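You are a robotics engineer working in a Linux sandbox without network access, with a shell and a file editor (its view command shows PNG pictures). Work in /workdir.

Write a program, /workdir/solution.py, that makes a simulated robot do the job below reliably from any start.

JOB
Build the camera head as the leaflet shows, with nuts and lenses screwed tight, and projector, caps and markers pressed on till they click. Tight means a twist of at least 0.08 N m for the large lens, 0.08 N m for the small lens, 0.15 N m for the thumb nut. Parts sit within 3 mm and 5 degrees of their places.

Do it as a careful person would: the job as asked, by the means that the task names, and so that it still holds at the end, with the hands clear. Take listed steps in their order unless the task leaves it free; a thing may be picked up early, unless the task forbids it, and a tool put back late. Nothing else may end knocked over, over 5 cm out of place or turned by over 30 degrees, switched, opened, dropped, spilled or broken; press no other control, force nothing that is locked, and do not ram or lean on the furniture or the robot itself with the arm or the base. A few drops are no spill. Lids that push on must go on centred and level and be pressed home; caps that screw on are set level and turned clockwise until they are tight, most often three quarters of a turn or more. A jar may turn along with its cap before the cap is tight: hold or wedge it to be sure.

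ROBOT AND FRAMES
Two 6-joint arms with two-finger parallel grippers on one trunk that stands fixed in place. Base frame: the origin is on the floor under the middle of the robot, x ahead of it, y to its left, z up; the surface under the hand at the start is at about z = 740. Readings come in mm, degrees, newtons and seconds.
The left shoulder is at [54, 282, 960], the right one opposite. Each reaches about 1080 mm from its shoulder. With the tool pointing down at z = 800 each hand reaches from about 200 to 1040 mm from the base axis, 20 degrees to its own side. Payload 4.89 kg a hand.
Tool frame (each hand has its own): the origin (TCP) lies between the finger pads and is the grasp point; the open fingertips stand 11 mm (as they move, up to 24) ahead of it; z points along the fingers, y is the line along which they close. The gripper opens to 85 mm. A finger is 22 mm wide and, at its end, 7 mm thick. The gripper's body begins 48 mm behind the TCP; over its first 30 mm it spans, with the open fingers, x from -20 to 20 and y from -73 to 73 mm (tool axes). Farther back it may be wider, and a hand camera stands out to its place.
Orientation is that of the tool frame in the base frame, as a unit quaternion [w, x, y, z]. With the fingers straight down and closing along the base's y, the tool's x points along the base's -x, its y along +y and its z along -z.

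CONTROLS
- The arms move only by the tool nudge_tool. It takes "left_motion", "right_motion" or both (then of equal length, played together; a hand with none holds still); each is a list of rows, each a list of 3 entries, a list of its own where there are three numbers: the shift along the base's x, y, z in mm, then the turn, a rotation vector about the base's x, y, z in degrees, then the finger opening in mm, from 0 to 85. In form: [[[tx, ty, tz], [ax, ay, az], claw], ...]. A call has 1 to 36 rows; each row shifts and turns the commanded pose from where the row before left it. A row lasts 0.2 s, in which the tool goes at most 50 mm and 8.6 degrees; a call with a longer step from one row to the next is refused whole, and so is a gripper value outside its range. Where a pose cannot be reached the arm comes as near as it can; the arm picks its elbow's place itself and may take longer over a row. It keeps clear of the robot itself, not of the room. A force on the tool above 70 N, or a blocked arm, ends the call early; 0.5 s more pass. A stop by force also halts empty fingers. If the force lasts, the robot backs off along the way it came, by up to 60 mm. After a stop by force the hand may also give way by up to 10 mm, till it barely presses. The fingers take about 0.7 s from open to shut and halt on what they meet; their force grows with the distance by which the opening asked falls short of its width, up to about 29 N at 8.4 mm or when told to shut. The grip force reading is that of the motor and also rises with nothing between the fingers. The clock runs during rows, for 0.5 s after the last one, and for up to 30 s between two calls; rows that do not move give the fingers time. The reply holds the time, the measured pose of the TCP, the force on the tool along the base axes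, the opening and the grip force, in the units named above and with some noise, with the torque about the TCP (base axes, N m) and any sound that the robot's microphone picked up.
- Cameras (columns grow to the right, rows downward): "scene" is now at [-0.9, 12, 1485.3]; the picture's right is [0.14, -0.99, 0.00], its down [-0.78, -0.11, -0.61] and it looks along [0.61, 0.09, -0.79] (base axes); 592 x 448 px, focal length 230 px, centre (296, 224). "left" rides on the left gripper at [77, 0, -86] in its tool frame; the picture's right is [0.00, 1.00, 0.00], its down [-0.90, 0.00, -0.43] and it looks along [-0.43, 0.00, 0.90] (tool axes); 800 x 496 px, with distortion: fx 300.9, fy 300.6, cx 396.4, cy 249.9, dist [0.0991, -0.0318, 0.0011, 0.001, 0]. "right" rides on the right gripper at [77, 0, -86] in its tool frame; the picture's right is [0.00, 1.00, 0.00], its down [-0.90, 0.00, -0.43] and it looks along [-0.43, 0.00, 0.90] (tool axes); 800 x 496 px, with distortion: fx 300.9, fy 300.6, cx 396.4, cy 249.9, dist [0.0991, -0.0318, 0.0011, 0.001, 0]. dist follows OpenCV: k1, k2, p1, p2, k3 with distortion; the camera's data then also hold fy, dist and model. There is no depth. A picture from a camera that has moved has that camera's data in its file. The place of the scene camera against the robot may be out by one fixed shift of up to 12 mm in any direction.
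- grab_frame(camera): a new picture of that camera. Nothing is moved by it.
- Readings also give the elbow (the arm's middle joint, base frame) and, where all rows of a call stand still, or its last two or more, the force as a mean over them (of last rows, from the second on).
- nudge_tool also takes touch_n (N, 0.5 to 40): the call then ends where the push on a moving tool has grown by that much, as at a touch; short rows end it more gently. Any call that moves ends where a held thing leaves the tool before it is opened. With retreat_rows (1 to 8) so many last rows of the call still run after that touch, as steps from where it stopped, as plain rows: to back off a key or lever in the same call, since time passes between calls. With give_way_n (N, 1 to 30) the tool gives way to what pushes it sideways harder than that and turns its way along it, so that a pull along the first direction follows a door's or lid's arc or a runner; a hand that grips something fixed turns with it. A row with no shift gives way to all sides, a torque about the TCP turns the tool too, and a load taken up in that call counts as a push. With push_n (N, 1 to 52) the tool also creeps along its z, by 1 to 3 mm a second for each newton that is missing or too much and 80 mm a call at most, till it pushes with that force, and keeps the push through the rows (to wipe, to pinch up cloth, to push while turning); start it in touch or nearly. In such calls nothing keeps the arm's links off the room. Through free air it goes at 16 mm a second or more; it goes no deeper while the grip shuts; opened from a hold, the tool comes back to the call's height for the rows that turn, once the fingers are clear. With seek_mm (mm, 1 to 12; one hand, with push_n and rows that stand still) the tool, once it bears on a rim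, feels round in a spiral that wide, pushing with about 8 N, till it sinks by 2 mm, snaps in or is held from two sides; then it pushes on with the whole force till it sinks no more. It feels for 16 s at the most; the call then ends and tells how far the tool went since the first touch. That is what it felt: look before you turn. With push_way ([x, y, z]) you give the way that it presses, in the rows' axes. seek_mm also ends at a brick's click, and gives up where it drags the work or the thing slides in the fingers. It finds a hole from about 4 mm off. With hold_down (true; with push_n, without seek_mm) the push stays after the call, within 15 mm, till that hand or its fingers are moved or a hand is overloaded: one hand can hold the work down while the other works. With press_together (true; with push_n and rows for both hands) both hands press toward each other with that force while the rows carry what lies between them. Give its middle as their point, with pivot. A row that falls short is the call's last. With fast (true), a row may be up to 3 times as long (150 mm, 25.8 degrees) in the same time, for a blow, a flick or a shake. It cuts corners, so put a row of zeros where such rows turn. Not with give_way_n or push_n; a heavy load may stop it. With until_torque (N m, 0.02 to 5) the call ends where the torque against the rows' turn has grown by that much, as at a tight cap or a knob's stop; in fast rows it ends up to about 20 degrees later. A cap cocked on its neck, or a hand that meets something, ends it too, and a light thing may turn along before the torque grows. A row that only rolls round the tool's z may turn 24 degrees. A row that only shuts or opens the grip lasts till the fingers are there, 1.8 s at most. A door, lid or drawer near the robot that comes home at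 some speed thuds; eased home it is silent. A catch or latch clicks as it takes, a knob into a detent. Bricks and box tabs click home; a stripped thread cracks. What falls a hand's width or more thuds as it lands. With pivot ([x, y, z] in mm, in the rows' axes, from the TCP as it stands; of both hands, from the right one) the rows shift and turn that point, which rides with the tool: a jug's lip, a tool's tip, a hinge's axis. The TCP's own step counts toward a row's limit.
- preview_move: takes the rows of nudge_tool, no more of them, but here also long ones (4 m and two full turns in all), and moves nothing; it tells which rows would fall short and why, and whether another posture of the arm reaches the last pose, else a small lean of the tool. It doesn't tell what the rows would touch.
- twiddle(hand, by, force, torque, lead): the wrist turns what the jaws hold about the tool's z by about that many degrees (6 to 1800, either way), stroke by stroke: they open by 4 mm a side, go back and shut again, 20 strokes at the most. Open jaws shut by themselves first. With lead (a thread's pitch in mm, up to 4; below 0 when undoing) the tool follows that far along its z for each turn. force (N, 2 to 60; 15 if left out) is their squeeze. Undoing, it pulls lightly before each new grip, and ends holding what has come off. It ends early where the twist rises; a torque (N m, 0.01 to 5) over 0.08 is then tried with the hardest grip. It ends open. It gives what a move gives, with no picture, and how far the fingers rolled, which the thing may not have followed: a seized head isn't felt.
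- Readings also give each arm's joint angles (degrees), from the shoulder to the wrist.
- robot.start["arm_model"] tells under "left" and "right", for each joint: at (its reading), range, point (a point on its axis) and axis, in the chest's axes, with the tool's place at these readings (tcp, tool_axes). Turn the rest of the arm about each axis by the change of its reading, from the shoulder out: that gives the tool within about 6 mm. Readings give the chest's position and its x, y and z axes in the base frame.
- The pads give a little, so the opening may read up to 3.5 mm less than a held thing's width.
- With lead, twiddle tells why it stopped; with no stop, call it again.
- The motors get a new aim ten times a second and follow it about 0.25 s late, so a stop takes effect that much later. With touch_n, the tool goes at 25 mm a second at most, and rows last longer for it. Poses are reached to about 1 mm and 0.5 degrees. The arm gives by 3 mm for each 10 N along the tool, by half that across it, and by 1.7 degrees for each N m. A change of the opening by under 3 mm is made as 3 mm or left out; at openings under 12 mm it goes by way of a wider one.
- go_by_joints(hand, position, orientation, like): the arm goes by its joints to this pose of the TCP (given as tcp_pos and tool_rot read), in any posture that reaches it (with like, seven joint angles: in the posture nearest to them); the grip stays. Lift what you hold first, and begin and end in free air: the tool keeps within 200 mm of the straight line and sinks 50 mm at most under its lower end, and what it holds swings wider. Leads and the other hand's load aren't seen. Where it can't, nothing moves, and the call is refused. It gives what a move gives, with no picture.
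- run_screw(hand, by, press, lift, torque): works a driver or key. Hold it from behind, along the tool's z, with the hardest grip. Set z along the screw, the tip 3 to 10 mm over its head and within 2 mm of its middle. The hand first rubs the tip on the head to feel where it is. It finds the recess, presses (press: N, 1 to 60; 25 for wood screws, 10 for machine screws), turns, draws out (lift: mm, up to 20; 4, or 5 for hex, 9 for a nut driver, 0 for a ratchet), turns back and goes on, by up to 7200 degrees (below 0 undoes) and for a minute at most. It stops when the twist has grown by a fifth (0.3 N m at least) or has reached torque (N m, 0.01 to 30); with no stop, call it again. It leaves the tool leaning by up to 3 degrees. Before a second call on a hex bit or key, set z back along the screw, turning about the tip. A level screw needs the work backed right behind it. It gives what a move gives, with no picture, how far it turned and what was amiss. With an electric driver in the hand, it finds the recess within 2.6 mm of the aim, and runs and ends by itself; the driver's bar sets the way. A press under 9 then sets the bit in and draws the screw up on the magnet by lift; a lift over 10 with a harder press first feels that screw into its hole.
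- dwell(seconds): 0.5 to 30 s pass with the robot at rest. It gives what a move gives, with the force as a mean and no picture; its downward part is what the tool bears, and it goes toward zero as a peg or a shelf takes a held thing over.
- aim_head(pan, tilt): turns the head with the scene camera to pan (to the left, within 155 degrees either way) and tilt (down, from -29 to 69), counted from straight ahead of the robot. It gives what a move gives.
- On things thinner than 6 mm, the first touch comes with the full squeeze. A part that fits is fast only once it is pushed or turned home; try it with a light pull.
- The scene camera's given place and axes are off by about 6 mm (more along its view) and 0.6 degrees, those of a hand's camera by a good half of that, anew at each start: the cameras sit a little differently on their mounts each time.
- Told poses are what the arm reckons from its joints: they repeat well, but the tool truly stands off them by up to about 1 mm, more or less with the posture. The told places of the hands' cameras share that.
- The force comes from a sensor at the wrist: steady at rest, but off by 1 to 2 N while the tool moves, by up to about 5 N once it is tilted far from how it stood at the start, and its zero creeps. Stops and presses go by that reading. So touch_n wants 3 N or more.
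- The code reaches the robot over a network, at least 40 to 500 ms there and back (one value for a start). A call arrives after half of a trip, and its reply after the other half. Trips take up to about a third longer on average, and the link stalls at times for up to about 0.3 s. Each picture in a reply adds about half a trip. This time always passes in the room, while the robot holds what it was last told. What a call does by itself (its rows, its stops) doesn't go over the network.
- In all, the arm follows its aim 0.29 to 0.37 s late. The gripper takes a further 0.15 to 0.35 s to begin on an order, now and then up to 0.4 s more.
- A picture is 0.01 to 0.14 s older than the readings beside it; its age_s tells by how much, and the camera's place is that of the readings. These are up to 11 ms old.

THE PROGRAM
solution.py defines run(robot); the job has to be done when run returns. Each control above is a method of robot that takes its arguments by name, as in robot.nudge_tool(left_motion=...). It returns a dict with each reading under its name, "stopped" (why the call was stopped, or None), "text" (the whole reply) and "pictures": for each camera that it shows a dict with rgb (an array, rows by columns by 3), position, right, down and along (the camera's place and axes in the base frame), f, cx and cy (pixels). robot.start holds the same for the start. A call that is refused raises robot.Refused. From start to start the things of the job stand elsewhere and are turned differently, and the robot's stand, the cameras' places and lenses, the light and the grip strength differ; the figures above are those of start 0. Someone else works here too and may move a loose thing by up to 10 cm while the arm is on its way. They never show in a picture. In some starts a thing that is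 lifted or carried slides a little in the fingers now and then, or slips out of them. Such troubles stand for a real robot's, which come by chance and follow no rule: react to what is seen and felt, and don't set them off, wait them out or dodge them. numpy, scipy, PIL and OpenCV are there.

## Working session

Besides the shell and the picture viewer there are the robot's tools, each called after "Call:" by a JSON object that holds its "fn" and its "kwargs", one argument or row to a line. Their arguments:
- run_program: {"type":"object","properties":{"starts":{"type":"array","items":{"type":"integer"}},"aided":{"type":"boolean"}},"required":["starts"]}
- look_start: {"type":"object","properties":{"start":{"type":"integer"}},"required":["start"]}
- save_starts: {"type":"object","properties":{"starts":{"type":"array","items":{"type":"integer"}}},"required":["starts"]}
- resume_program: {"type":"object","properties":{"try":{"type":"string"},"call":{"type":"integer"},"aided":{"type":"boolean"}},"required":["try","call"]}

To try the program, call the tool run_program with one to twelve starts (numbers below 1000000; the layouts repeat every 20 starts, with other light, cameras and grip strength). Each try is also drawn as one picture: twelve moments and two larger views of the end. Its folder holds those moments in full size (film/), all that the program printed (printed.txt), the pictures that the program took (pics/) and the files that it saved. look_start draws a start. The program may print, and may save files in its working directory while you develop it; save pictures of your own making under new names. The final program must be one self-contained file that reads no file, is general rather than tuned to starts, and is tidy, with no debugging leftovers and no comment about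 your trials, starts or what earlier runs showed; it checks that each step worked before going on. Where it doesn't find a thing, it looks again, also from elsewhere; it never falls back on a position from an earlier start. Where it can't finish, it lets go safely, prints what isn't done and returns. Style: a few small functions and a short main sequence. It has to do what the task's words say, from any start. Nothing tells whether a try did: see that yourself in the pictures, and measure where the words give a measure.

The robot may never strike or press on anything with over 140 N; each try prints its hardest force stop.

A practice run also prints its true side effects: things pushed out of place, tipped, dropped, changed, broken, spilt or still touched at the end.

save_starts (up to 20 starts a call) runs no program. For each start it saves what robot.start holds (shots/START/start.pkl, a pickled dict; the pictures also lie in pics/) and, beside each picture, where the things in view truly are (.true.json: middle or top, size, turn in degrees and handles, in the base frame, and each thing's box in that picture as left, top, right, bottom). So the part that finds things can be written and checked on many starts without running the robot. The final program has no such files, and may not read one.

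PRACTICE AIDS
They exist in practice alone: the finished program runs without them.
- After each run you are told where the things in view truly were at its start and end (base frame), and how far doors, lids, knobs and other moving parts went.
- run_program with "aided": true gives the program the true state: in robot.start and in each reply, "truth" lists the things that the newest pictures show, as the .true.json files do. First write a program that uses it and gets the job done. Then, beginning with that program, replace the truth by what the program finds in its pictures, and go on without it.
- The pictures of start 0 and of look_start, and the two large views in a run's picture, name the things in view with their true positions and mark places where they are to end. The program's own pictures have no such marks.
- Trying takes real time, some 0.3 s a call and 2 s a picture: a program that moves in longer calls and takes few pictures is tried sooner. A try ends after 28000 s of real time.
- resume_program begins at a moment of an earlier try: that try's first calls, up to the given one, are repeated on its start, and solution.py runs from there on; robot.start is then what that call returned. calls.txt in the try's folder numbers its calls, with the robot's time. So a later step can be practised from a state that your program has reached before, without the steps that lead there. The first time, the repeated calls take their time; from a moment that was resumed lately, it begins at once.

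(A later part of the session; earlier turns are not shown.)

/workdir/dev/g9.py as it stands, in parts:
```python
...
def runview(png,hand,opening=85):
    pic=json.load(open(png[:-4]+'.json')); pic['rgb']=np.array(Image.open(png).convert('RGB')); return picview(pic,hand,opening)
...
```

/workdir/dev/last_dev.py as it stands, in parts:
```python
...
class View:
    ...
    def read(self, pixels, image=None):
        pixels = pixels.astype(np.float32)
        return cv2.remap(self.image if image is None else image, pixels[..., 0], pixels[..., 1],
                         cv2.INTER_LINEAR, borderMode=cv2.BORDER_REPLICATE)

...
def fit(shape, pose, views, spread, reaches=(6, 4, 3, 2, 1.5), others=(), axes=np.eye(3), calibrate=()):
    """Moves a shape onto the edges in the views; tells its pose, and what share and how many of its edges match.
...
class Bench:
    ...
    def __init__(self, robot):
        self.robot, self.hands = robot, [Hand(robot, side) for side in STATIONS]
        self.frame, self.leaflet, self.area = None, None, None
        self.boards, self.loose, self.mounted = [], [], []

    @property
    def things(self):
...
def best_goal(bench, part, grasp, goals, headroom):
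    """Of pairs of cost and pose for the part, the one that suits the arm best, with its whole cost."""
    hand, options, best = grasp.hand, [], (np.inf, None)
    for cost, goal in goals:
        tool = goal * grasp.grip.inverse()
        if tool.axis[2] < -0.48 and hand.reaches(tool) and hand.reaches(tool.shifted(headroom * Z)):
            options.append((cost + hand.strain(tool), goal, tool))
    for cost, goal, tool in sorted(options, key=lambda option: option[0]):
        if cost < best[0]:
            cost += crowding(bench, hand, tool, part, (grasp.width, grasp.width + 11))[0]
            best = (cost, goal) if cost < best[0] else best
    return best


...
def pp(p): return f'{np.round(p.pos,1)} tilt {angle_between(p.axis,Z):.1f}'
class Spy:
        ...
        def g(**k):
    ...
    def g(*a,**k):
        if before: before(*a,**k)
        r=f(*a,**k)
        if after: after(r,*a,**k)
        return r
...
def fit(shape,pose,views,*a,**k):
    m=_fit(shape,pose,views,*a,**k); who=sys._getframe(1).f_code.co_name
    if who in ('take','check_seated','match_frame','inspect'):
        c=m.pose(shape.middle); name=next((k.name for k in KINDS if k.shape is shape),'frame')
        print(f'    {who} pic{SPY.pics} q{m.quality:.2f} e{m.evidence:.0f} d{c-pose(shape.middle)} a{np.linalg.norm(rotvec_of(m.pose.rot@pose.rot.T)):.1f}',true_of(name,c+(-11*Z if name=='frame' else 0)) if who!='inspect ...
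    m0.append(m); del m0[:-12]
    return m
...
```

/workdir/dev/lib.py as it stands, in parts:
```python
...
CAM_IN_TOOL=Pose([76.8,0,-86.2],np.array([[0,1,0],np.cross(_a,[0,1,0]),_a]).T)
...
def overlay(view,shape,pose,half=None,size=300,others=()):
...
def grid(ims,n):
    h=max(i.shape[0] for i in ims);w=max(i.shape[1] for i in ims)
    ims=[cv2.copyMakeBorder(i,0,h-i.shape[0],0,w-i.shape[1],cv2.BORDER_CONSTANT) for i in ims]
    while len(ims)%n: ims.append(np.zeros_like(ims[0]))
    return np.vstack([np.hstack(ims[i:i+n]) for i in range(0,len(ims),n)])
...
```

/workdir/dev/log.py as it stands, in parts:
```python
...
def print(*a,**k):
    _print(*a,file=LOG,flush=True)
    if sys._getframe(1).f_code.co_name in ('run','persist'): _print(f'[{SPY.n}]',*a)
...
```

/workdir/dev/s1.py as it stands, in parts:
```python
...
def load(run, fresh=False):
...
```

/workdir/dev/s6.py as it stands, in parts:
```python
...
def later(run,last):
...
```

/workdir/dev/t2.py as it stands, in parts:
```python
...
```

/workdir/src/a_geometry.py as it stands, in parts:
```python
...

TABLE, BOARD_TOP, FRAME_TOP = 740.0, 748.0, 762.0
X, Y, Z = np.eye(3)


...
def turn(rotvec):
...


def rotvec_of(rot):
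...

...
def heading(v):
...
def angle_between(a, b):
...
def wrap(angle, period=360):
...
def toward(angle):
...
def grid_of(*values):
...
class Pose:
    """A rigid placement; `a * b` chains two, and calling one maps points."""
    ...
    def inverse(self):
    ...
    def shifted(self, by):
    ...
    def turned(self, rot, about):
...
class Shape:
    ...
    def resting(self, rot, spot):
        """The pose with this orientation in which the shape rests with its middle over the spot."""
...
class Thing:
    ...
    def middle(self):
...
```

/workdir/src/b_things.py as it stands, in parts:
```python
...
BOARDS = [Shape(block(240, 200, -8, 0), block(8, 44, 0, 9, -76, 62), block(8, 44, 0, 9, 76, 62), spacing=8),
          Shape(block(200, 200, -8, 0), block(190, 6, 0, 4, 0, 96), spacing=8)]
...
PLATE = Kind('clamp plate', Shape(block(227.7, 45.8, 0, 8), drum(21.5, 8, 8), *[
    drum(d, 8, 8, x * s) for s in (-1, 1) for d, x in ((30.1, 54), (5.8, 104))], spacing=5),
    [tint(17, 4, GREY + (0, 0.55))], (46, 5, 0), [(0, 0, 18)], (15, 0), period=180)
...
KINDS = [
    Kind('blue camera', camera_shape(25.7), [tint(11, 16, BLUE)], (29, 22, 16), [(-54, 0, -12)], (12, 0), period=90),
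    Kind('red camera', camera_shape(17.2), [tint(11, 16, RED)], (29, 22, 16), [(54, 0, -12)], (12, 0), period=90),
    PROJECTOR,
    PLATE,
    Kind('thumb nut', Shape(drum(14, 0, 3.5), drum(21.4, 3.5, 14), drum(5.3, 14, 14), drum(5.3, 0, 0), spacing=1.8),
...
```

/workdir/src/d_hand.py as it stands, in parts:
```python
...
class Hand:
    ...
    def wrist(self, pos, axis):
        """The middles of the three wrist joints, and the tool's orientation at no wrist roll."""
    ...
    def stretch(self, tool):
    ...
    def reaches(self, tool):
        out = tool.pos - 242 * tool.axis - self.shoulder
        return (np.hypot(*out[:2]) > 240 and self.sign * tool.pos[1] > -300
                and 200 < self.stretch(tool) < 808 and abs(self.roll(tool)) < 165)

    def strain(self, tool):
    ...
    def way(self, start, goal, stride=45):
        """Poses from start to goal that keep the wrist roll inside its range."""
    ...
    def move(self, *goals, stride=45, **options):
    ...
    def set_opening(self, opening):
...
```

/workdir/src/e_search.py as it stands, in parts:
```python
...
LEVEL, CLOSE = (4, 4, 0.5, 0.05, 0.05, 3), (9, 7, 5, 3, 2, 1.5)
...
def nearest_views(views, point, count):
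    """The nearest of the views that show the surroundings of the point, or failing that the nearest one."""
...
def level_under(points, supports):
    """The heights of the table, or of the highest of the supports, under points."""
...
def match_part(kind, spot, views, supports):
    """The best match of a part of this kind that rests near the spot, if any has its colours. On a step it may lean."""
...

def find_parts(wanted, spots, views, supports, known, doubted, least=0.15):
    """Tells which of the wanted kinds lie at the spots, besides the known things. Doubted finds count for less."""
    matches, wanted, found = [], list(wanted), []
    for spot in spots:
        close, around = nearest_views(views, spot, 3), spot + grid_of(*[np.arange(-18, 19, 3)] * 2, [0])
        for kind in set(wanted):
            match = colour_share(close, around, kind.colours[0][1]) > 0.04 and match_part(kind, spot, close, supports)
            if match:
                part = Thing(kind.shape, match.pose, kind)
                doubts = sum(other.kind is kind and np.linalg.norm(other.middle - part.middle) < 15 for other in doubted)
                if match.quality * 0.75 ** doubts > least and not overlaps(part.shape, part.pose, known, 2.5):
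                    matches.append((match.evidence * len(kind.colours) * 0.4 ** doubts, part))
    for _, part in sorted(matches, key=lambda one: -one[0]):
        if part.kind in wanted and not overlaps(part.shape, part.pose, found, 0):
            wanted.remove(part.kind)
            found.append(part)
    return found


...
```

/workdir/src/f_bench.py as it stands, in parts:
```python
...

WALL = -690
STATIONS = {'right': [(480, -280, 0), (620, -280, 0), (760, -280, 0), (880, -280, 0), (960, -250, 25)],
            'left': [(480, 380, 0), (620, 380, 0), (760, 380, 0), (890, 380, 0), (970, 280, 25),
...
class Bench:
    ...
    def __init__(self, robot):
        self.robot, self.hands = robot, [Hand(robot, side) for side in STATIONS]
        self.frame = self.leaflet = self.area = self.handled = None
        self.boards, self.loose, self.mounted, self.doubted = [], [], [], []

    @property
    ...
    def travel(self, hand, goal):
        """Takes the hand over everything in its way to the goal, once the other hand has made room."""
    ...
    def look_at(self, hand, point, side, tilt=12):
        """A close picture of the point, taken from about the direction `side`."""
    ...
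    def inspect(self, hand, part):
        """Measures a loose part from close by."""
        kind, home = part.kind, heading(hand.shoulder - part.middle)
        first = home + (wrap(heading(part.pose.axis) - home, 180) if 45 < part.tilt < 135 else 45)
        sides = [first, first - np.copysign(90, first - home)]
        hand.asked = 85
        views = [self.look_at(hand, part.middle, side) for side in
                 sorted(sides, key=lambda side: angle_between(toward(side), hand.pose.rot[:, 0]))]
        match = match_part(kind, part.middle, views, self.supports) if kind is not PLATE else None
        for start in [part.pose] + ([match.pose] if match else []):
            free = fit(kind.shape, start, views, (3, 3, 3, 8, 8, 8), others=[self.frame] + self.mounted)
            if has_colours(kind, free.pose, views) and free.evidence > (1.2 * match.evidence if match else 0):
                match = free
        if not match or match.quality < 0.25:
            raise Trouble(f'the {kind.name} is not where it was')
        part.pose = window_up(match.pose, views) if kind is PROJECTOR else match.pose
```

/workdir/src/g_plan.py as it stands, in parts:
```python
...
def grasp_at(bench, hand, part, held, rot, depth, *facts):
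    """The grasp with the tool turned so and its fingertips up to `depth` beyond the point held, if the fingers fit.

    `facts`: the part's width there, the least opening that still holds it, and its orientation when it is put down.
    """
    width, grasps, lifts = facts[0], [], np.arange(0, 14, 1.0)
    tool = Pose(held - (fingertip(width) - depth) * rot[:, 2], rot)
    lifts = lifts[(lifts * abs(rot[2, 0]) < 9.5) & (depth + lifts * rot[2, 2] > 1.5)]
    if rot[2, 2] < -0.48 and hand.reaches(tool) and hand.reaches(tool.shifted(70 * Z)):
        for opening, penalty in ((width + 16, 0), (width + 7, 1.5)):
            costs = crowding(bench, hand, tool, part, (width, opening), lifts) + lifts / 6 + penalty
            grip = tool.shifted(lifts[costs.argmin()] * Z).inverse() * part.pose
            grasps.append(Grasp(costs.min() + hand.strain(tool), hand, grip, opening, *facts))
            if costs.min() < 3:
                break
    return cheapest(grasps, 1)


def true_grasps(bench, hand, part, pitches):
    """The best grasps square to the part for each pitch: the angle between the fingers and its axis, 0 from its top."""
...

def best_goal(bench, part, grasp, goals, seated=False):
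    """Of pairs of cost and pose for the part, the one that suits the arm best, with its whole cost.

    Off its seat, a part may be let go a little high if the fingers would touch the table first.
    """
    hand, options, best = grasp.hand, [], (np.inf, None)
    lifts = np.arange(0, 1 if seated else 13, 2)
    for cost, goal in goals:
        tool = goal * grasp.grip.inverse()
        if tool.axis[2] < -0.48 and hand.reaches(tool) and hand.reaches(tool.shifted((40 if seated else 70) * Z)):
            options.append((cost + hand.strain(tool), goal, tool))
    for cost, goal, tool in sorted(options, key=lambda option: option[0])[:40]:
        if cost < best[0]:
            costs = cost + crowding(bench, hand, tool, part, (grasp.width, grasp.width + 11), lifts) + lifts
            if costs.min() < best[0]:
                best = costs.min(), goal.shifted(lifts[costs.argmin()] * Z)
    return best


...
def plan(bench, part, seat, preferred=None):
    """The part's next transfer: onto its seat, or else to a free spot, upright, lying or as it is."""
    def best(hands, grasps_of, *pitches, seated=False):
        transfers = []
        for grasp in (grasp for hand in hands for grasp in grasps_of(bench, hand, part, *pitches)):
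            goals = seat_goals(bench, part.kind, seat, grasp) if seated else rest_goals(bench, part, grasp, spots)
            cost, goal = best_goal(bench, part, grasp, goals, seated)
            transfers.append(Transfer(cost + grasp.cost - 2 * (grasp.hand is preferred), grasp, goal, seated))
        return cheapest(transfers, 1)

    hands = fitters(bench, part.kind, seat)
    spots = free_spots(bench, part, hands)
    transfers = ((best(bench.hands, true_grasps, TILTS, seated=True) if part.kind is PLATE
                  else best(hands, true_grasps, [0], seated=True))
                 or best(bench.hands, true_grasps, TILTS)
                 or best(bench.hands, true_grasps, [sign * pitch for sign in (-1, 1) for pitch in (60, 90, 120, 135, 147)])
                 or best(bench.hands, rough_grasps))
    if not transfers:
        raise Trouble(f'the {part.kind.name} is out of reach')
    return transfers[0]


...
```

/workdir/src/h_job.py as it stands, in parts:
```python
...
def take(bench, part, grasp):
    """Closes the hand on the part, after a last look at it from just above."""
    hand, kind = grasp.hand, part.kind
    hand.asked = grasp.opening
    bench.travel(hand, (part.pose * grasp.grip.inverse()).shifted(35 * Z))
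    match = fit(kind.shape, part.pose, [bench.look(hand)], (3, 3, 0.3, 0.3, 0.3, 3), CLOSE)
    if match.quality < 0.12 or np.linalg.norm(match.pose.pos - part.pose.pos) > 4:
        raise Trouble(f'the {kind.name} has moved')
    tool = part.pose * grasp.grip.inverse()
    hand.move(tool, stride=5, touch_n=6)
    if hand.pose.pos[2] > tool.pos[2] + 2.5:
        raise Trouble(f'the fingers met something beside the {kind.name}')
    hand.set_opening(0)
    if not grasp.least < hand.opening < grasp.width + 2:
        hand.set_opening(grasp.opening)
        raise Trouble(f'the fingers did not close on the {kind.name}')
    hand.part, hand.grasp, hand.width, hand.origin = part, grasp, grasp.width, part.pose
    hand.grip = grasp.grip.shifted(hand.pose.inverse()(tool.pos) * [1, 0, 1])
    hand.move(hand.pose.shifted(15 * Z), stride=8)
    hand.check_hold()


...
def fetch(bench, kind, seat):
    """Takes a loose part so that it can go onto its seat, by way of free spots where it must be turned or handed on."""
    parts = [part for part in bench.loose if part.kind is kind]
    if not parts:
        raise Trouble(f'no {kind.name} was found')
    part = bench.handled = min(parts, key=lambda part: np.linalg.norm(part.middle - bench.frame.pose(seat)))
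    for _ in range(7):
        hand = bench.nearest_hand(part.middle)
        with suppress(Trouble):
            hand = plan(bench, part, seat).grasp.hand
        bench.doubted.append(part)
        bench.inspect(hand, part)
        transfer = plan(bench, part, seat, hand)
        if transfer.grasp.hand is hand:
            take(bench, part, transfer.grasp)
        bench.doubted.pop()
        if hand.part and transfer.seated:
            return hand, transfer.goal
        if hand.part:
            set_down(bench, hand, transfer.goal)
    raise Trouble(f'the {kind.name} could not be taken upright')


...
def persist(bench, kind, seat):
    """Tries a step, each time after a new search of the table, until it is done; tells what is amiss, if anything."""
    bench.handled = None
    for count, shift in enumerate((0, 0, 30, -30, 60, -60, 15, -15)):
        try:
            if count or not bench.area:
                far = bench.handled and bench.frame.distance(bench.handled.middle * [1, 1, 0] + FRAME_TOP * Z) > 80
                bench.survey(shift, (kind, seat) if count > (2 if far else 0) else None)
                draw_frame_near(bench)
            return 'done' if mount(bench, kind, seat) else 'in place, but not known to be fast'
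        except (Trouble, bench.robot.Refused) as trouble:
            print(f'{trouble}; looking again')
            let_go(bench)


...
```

```bash
cd /workdir && python3 - <<'EOF'
import re
def sub(f,a,b):
    s=open(f).read(); assert s.count(a)==1,(f,a,s.count(a)); open(f,'w').write(s.replace(a,b))
sub('src/a_geometry.py',"TABLE, BOARD_TOP, FRAME_TOP = 740.0, 748.0, 762.0\n","TABLE, BOARD_TOP, FRAME_TOP = 740.0, 748.0, 762.0\nWALL = -690  # nothing of the right arm goes beyond this y\n")
sub('src/f_bench.py',"WALL = -690\n","")
sub('src/d_hand.py',"""        out = tool.pos - 242 * tool.axis - self.shoulder
        return (np.hypot(*out[:2]) > 240 and self.sign * tool.pos[1] > -300
                and 200 < self.stretch(tool) < 808 and abs(self.roll(tool)) < 165)
""","""        joints = self.wrist(tool.pos, tool.axis)[0]
        return (np.hypot(*(joints[0] - self.shoulder)[:2]) > 240 and joints[:, 1].min() > WALL + 75
                and self.sign * tool.pos[1] > -300 and 200 < self.stretch(tool) < 808 and abs(self.roll(tool)) < 165)
""")
sub('src/f_bench.py',"""        self.boards, self.loose, self.mounted, self.doubted = [], [], [], []
""","""        self.boards, self.loose, self.mounted = [], [], []
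        self.doubted, self.tried = [], []
""")
sub('src/f_bench.py',"""        kind, home = part.kind, heading(hand.shoulder - part.middle)
        first = home + (wrap(heading(part.pose.axis) - home, 180) if 45 < part.tilt < 135 else 45)
        sides = [first, first - np.copysign(90, first - home)]
        hand.asked = 85
        views = [self.look_at(hand, part.middle, side) for side in
                 sorted(sides, key=lambda side: angle_between(toward(side), hand.pose.rot[:, 0]))]
        match = match_part(kind, part.middle, views, self.supports) if kind is not PLATE else None
        for start in [part.pose] + ([match.pose] if match else []):
""","""        kind, home = part.kind, heading(hand.shoulder - part.middle)
        first = home + (wrap(heading(part.pose.axis) - home, 180) if 45 < part.tilt < 135 else 45)
        sides = np.array([first, first - np.copysign(90, first - home)]) + (0, 45, -45)[doubts_about(part, self.doubted) % 3]
        hand.asked = 85
        views = [self.look_at(hand, part.middle, side) for side in
                 sorted(sides, key=lambda side: angle_between(toward(side), hand.pose.rot[:, 0]))]
        match = match_plate(part.pose, views, self.supports) if kind is PLATE else match_part(kind, part.middle, views, self.supports)
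        for start in [part.pose] + ([match.pose] if match else []):
""")
sub('src/f_bench.py',"""        if not match or match.quality < 0.25:
            raise""","""        if not match or match.quality < 0.25:
            self.doubted.append(part)
            raise""")
sub('src/e_search.py',"""def find_parts(wanted,""","""def match_plate(pose, views, supports):
    \"\"\"The best match of the clamp plate near this pose. It may lean on whatever lies under it.\"\"\"
    hiding = [thing for thing in supports if thing.shape not in BOARDS]
    starts = [pose.turned(turn(pose.rot @ [roll, pitch, 0]), pose(PLATE.shape.middle)).shifted(rise * Z)
              for roll, pitch, rise in grid_of([-25, 0, 25], [-8, 0, 8], [0, 8])]
    return max((fit(PLATE.shape, start, views, (4, 4, 5, 10, 10, 5), CLOSE, hiding) for start in starts), key=lambda match: match.evidence)


def doubts_about(part, doubted):
    \"\"\"How often a part of this kind was thought to be here and was not.\"\"\"
    return sum(other.kind is part.kind and np.linalg.norm(other.middle - part.middle) < 15 for other in doubted)


def find_parts(wanted,""")
sub('src/e_search.py',"doubts = sum(other.kind is kind and np.linalg.norm(other.middle - part.middle) < 15 for other in doubted)","doubts = doubts_about(part, doubted)")
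sub('src/g_plan.py',"""    if rot[2, 2] < -0.48 and hand.reaches(tool) and hand.reaches(tool.shifted(70 * Z)):
        for opening""","""    tried = any(other is hand and np.hypot(*(pose.pos - tool.pos)[:2]) < 15 and np.linalg.norm(rotvec_of(pose.rot @ rot.T)) < 25
                for other, pose in bench.tried)
    if rot[2, 2] < -0.48 and not tried and hand.reaches(tool) and hand.reaches(tool.shifted(70 * Z)):
        for opening""")
sub('src/g_plan.py','''if the fingers fit.

    `facts`''','''if it fits and is new.

    `facts`''')
sub('src/g_plan.py',"""def best_goal(bench""","""def can_be_raised(bench, part):
    \"\"\"Whether the part is upright, or there is a good grasp by which to turn it a quarter further that way.\"\"\"
    pitches = (-45, 45) if part.tilt < 135 else (-135, 135)
    return part.tilt < 45 or any(grasp.cost < 5 for hand in bench.hands for grasp in true_grasps(bench, hand, part, pitches))


def best_goal(bench""")
sub('src/g_plan.py',"key=lambda option: option[0])[:40]:\n        if cost < best[0]:","key=lambda option: option[0]):\n        if cost < best[0]:")
sub('src/g_plan.py',"            if costs.min() < best[0]:\n","            if costs.min() < best[0] and can_be_raised(bench, Thing(part.shape, goal, part.kind)):\n")
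sub('src/h_job.py',"""    hand.asked = grasp.opening
    bench.travel(hand, (part.pose * grasp.grip.inverse()).shifted(35 * Z))
""","""    tool, hand.asked = part.pose * grasp.grip.inverse(), grasp.opening
    bench.tried.append((hand, tool))
    bench.travel(hand, tool.shifted(35 * Z))
""")
sub('src/h_job.py',"""    tool = part.pose * grasp.grip.inverse()
    hand.move(tool, stride=5""","""    hand.move(tool, stride=5""")
sub('src/h_job.py',"""        hand.set_opening(grasp.opening)
        raise""","""        hand.set_opening(grasp.opening)
        bench.doubted.append(part)
        raise""")
sub('src/h_job.py',"""        bench.doubted.append(part)
        bench.inspect(hand, part)""","""        bench.inspect(hand, part)""")
sub('src/h_job.py',"""        bench.doubted.pop()
""","")
sub('src/g_plan.py',"""    if not transfers:
        raise""","""    if not transfers:
        raise""")
sub('src/h_job.py',"    bench.handled = None\n","    bench.handled, bench.tried = None, []\n")
EOF
cat > dev/t3.py <<'EOF'
from s6 import *
import cProfile
M=KINDS[-1]
def chain(b,part,seat):
    seq=[]; b.tried=[]
    try:
        for _ in range(6):
            t=plan(b,part,seat); g=t.grasp; b.tried.append((g.hand,part.pose*g.grip.inverse()))
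            seq.append(f"{g.hand.side[0]}{'R' if g.least<g.width-5 else ''}{angle_between(g.grip.axis,-Z):.0f}:{t.cost:.1f}@{t.goal.pos[:2].round()}")
            if t.seated: break
            part.pose=part.shape.resting(t.goal.rot,t.goal(part.shape.middle)*[1,1,0]+level_under(t.goal.pos,b.boards)*Z)
    except Trouble: seq.append('FAIL')
    return ' > '.join(seq)
if __name__=='__main__':
  for run,c in (('023_start49',[591.7,-455.1,748.]),('023_start47',[822.8,-56.5,748]),('023_start47',[479,-287,748]),('023_start50',[763.4,93.5,748]),('023_start59',[538,30.5,748])):
    b,views,close=load(run); c=np.array(c)
    b.mounted=[Thing(k.shape,b.frame.pose*Pose(s),k) for k in KINDS[:-1] for s in k.seats]; b.loose=[]
    m=match_part(M,c,nearest_views(views,c,3),b.boards); p=Thing(M.shape,m.pose,M); b.loose=[p]; t0=time.time()
    print(run,p.middle.round(),chain(b,p,M.seats[0]),f'{time.time()-t0:.0f}s',flush=True)
  b,views,close=later('023_start40',64); b.mounted=[Thing(k.shape,b.frame.pose*Pose(k.seats[0]),k) for k in KINDS[:3]]
  V=[runview(pic('023_start40',i),b.hands[0 if 'right' in pic('023_start40',i) else 1]) for i in (65,66)]
  for v in V: v.tool=v.told*CAM_IN_TOOL.inverse()
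  p=b.loose[0]; t0=time.time(); m=match_plate(p.pose,V,b.supports); print(pp(p.pose),pp(m.pose),m.quality,m.evidence,time.time()-t0)
  p.pose=m.pose; print(chain(b,p,PLATE.seats[0]))
  cv2.imwrite('../view/a.png',grid([overlay(v,PLATE.shape,m.pose,size=500) for v in V],2))
EOF
cd dev && python3 t3.py
```

```text
023_start49 [ 591. -456.  748.] r90:1.6@[ 629. -278.] > r45:3.4@[ 625. -300.] > r0:1.2@[604.  41.] 3s
023_start47 [822. -56. 748.] r90:1.3@[836. -56.] > r45:3.4@[825. -75.] > r0:1.7@[739. 120.] 8s
023_start47 [ 479. -287.  748.] r45:3.7@[ 625. -300.] > r0:1.7@[739. 120.] 3s
023_start50 [764.  93. 748.] l90:1.4@[779. 128.] > l45:3.5@[775. 150.] > l0:1.0@[719. 129.] 9s
023_start59 [527.  35. 748.] lR85:1.5@[522.  -2.] > l45:3.1@[500.   0.] > r0:1.2@[479. 127.] 33s
[524.86  73.11 745.63] yaw 89.79 axis [ 0.136 -0.007  0.991] [523.44  72.73 749.13] yaw 89.84 axis [ 0.389 -0.001  0.921] 0.5746228626510825 135.50482728688408 1.0222194194793701
rR23:0.8@[724.  26.] > rR23:0.2@[724.  26.] > lR23:0.4@[749.  24.] > lR23:0.2@[749.  24.] > rR23:0.4@[749.  26.] > rR23:0.2@[749.  26.]
```

```bash
cd /workdir && cat src/*.py dev/log.py > solution.py && python3 -c "import solution" && rm -f log.txt
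```

```text
(no output)
```

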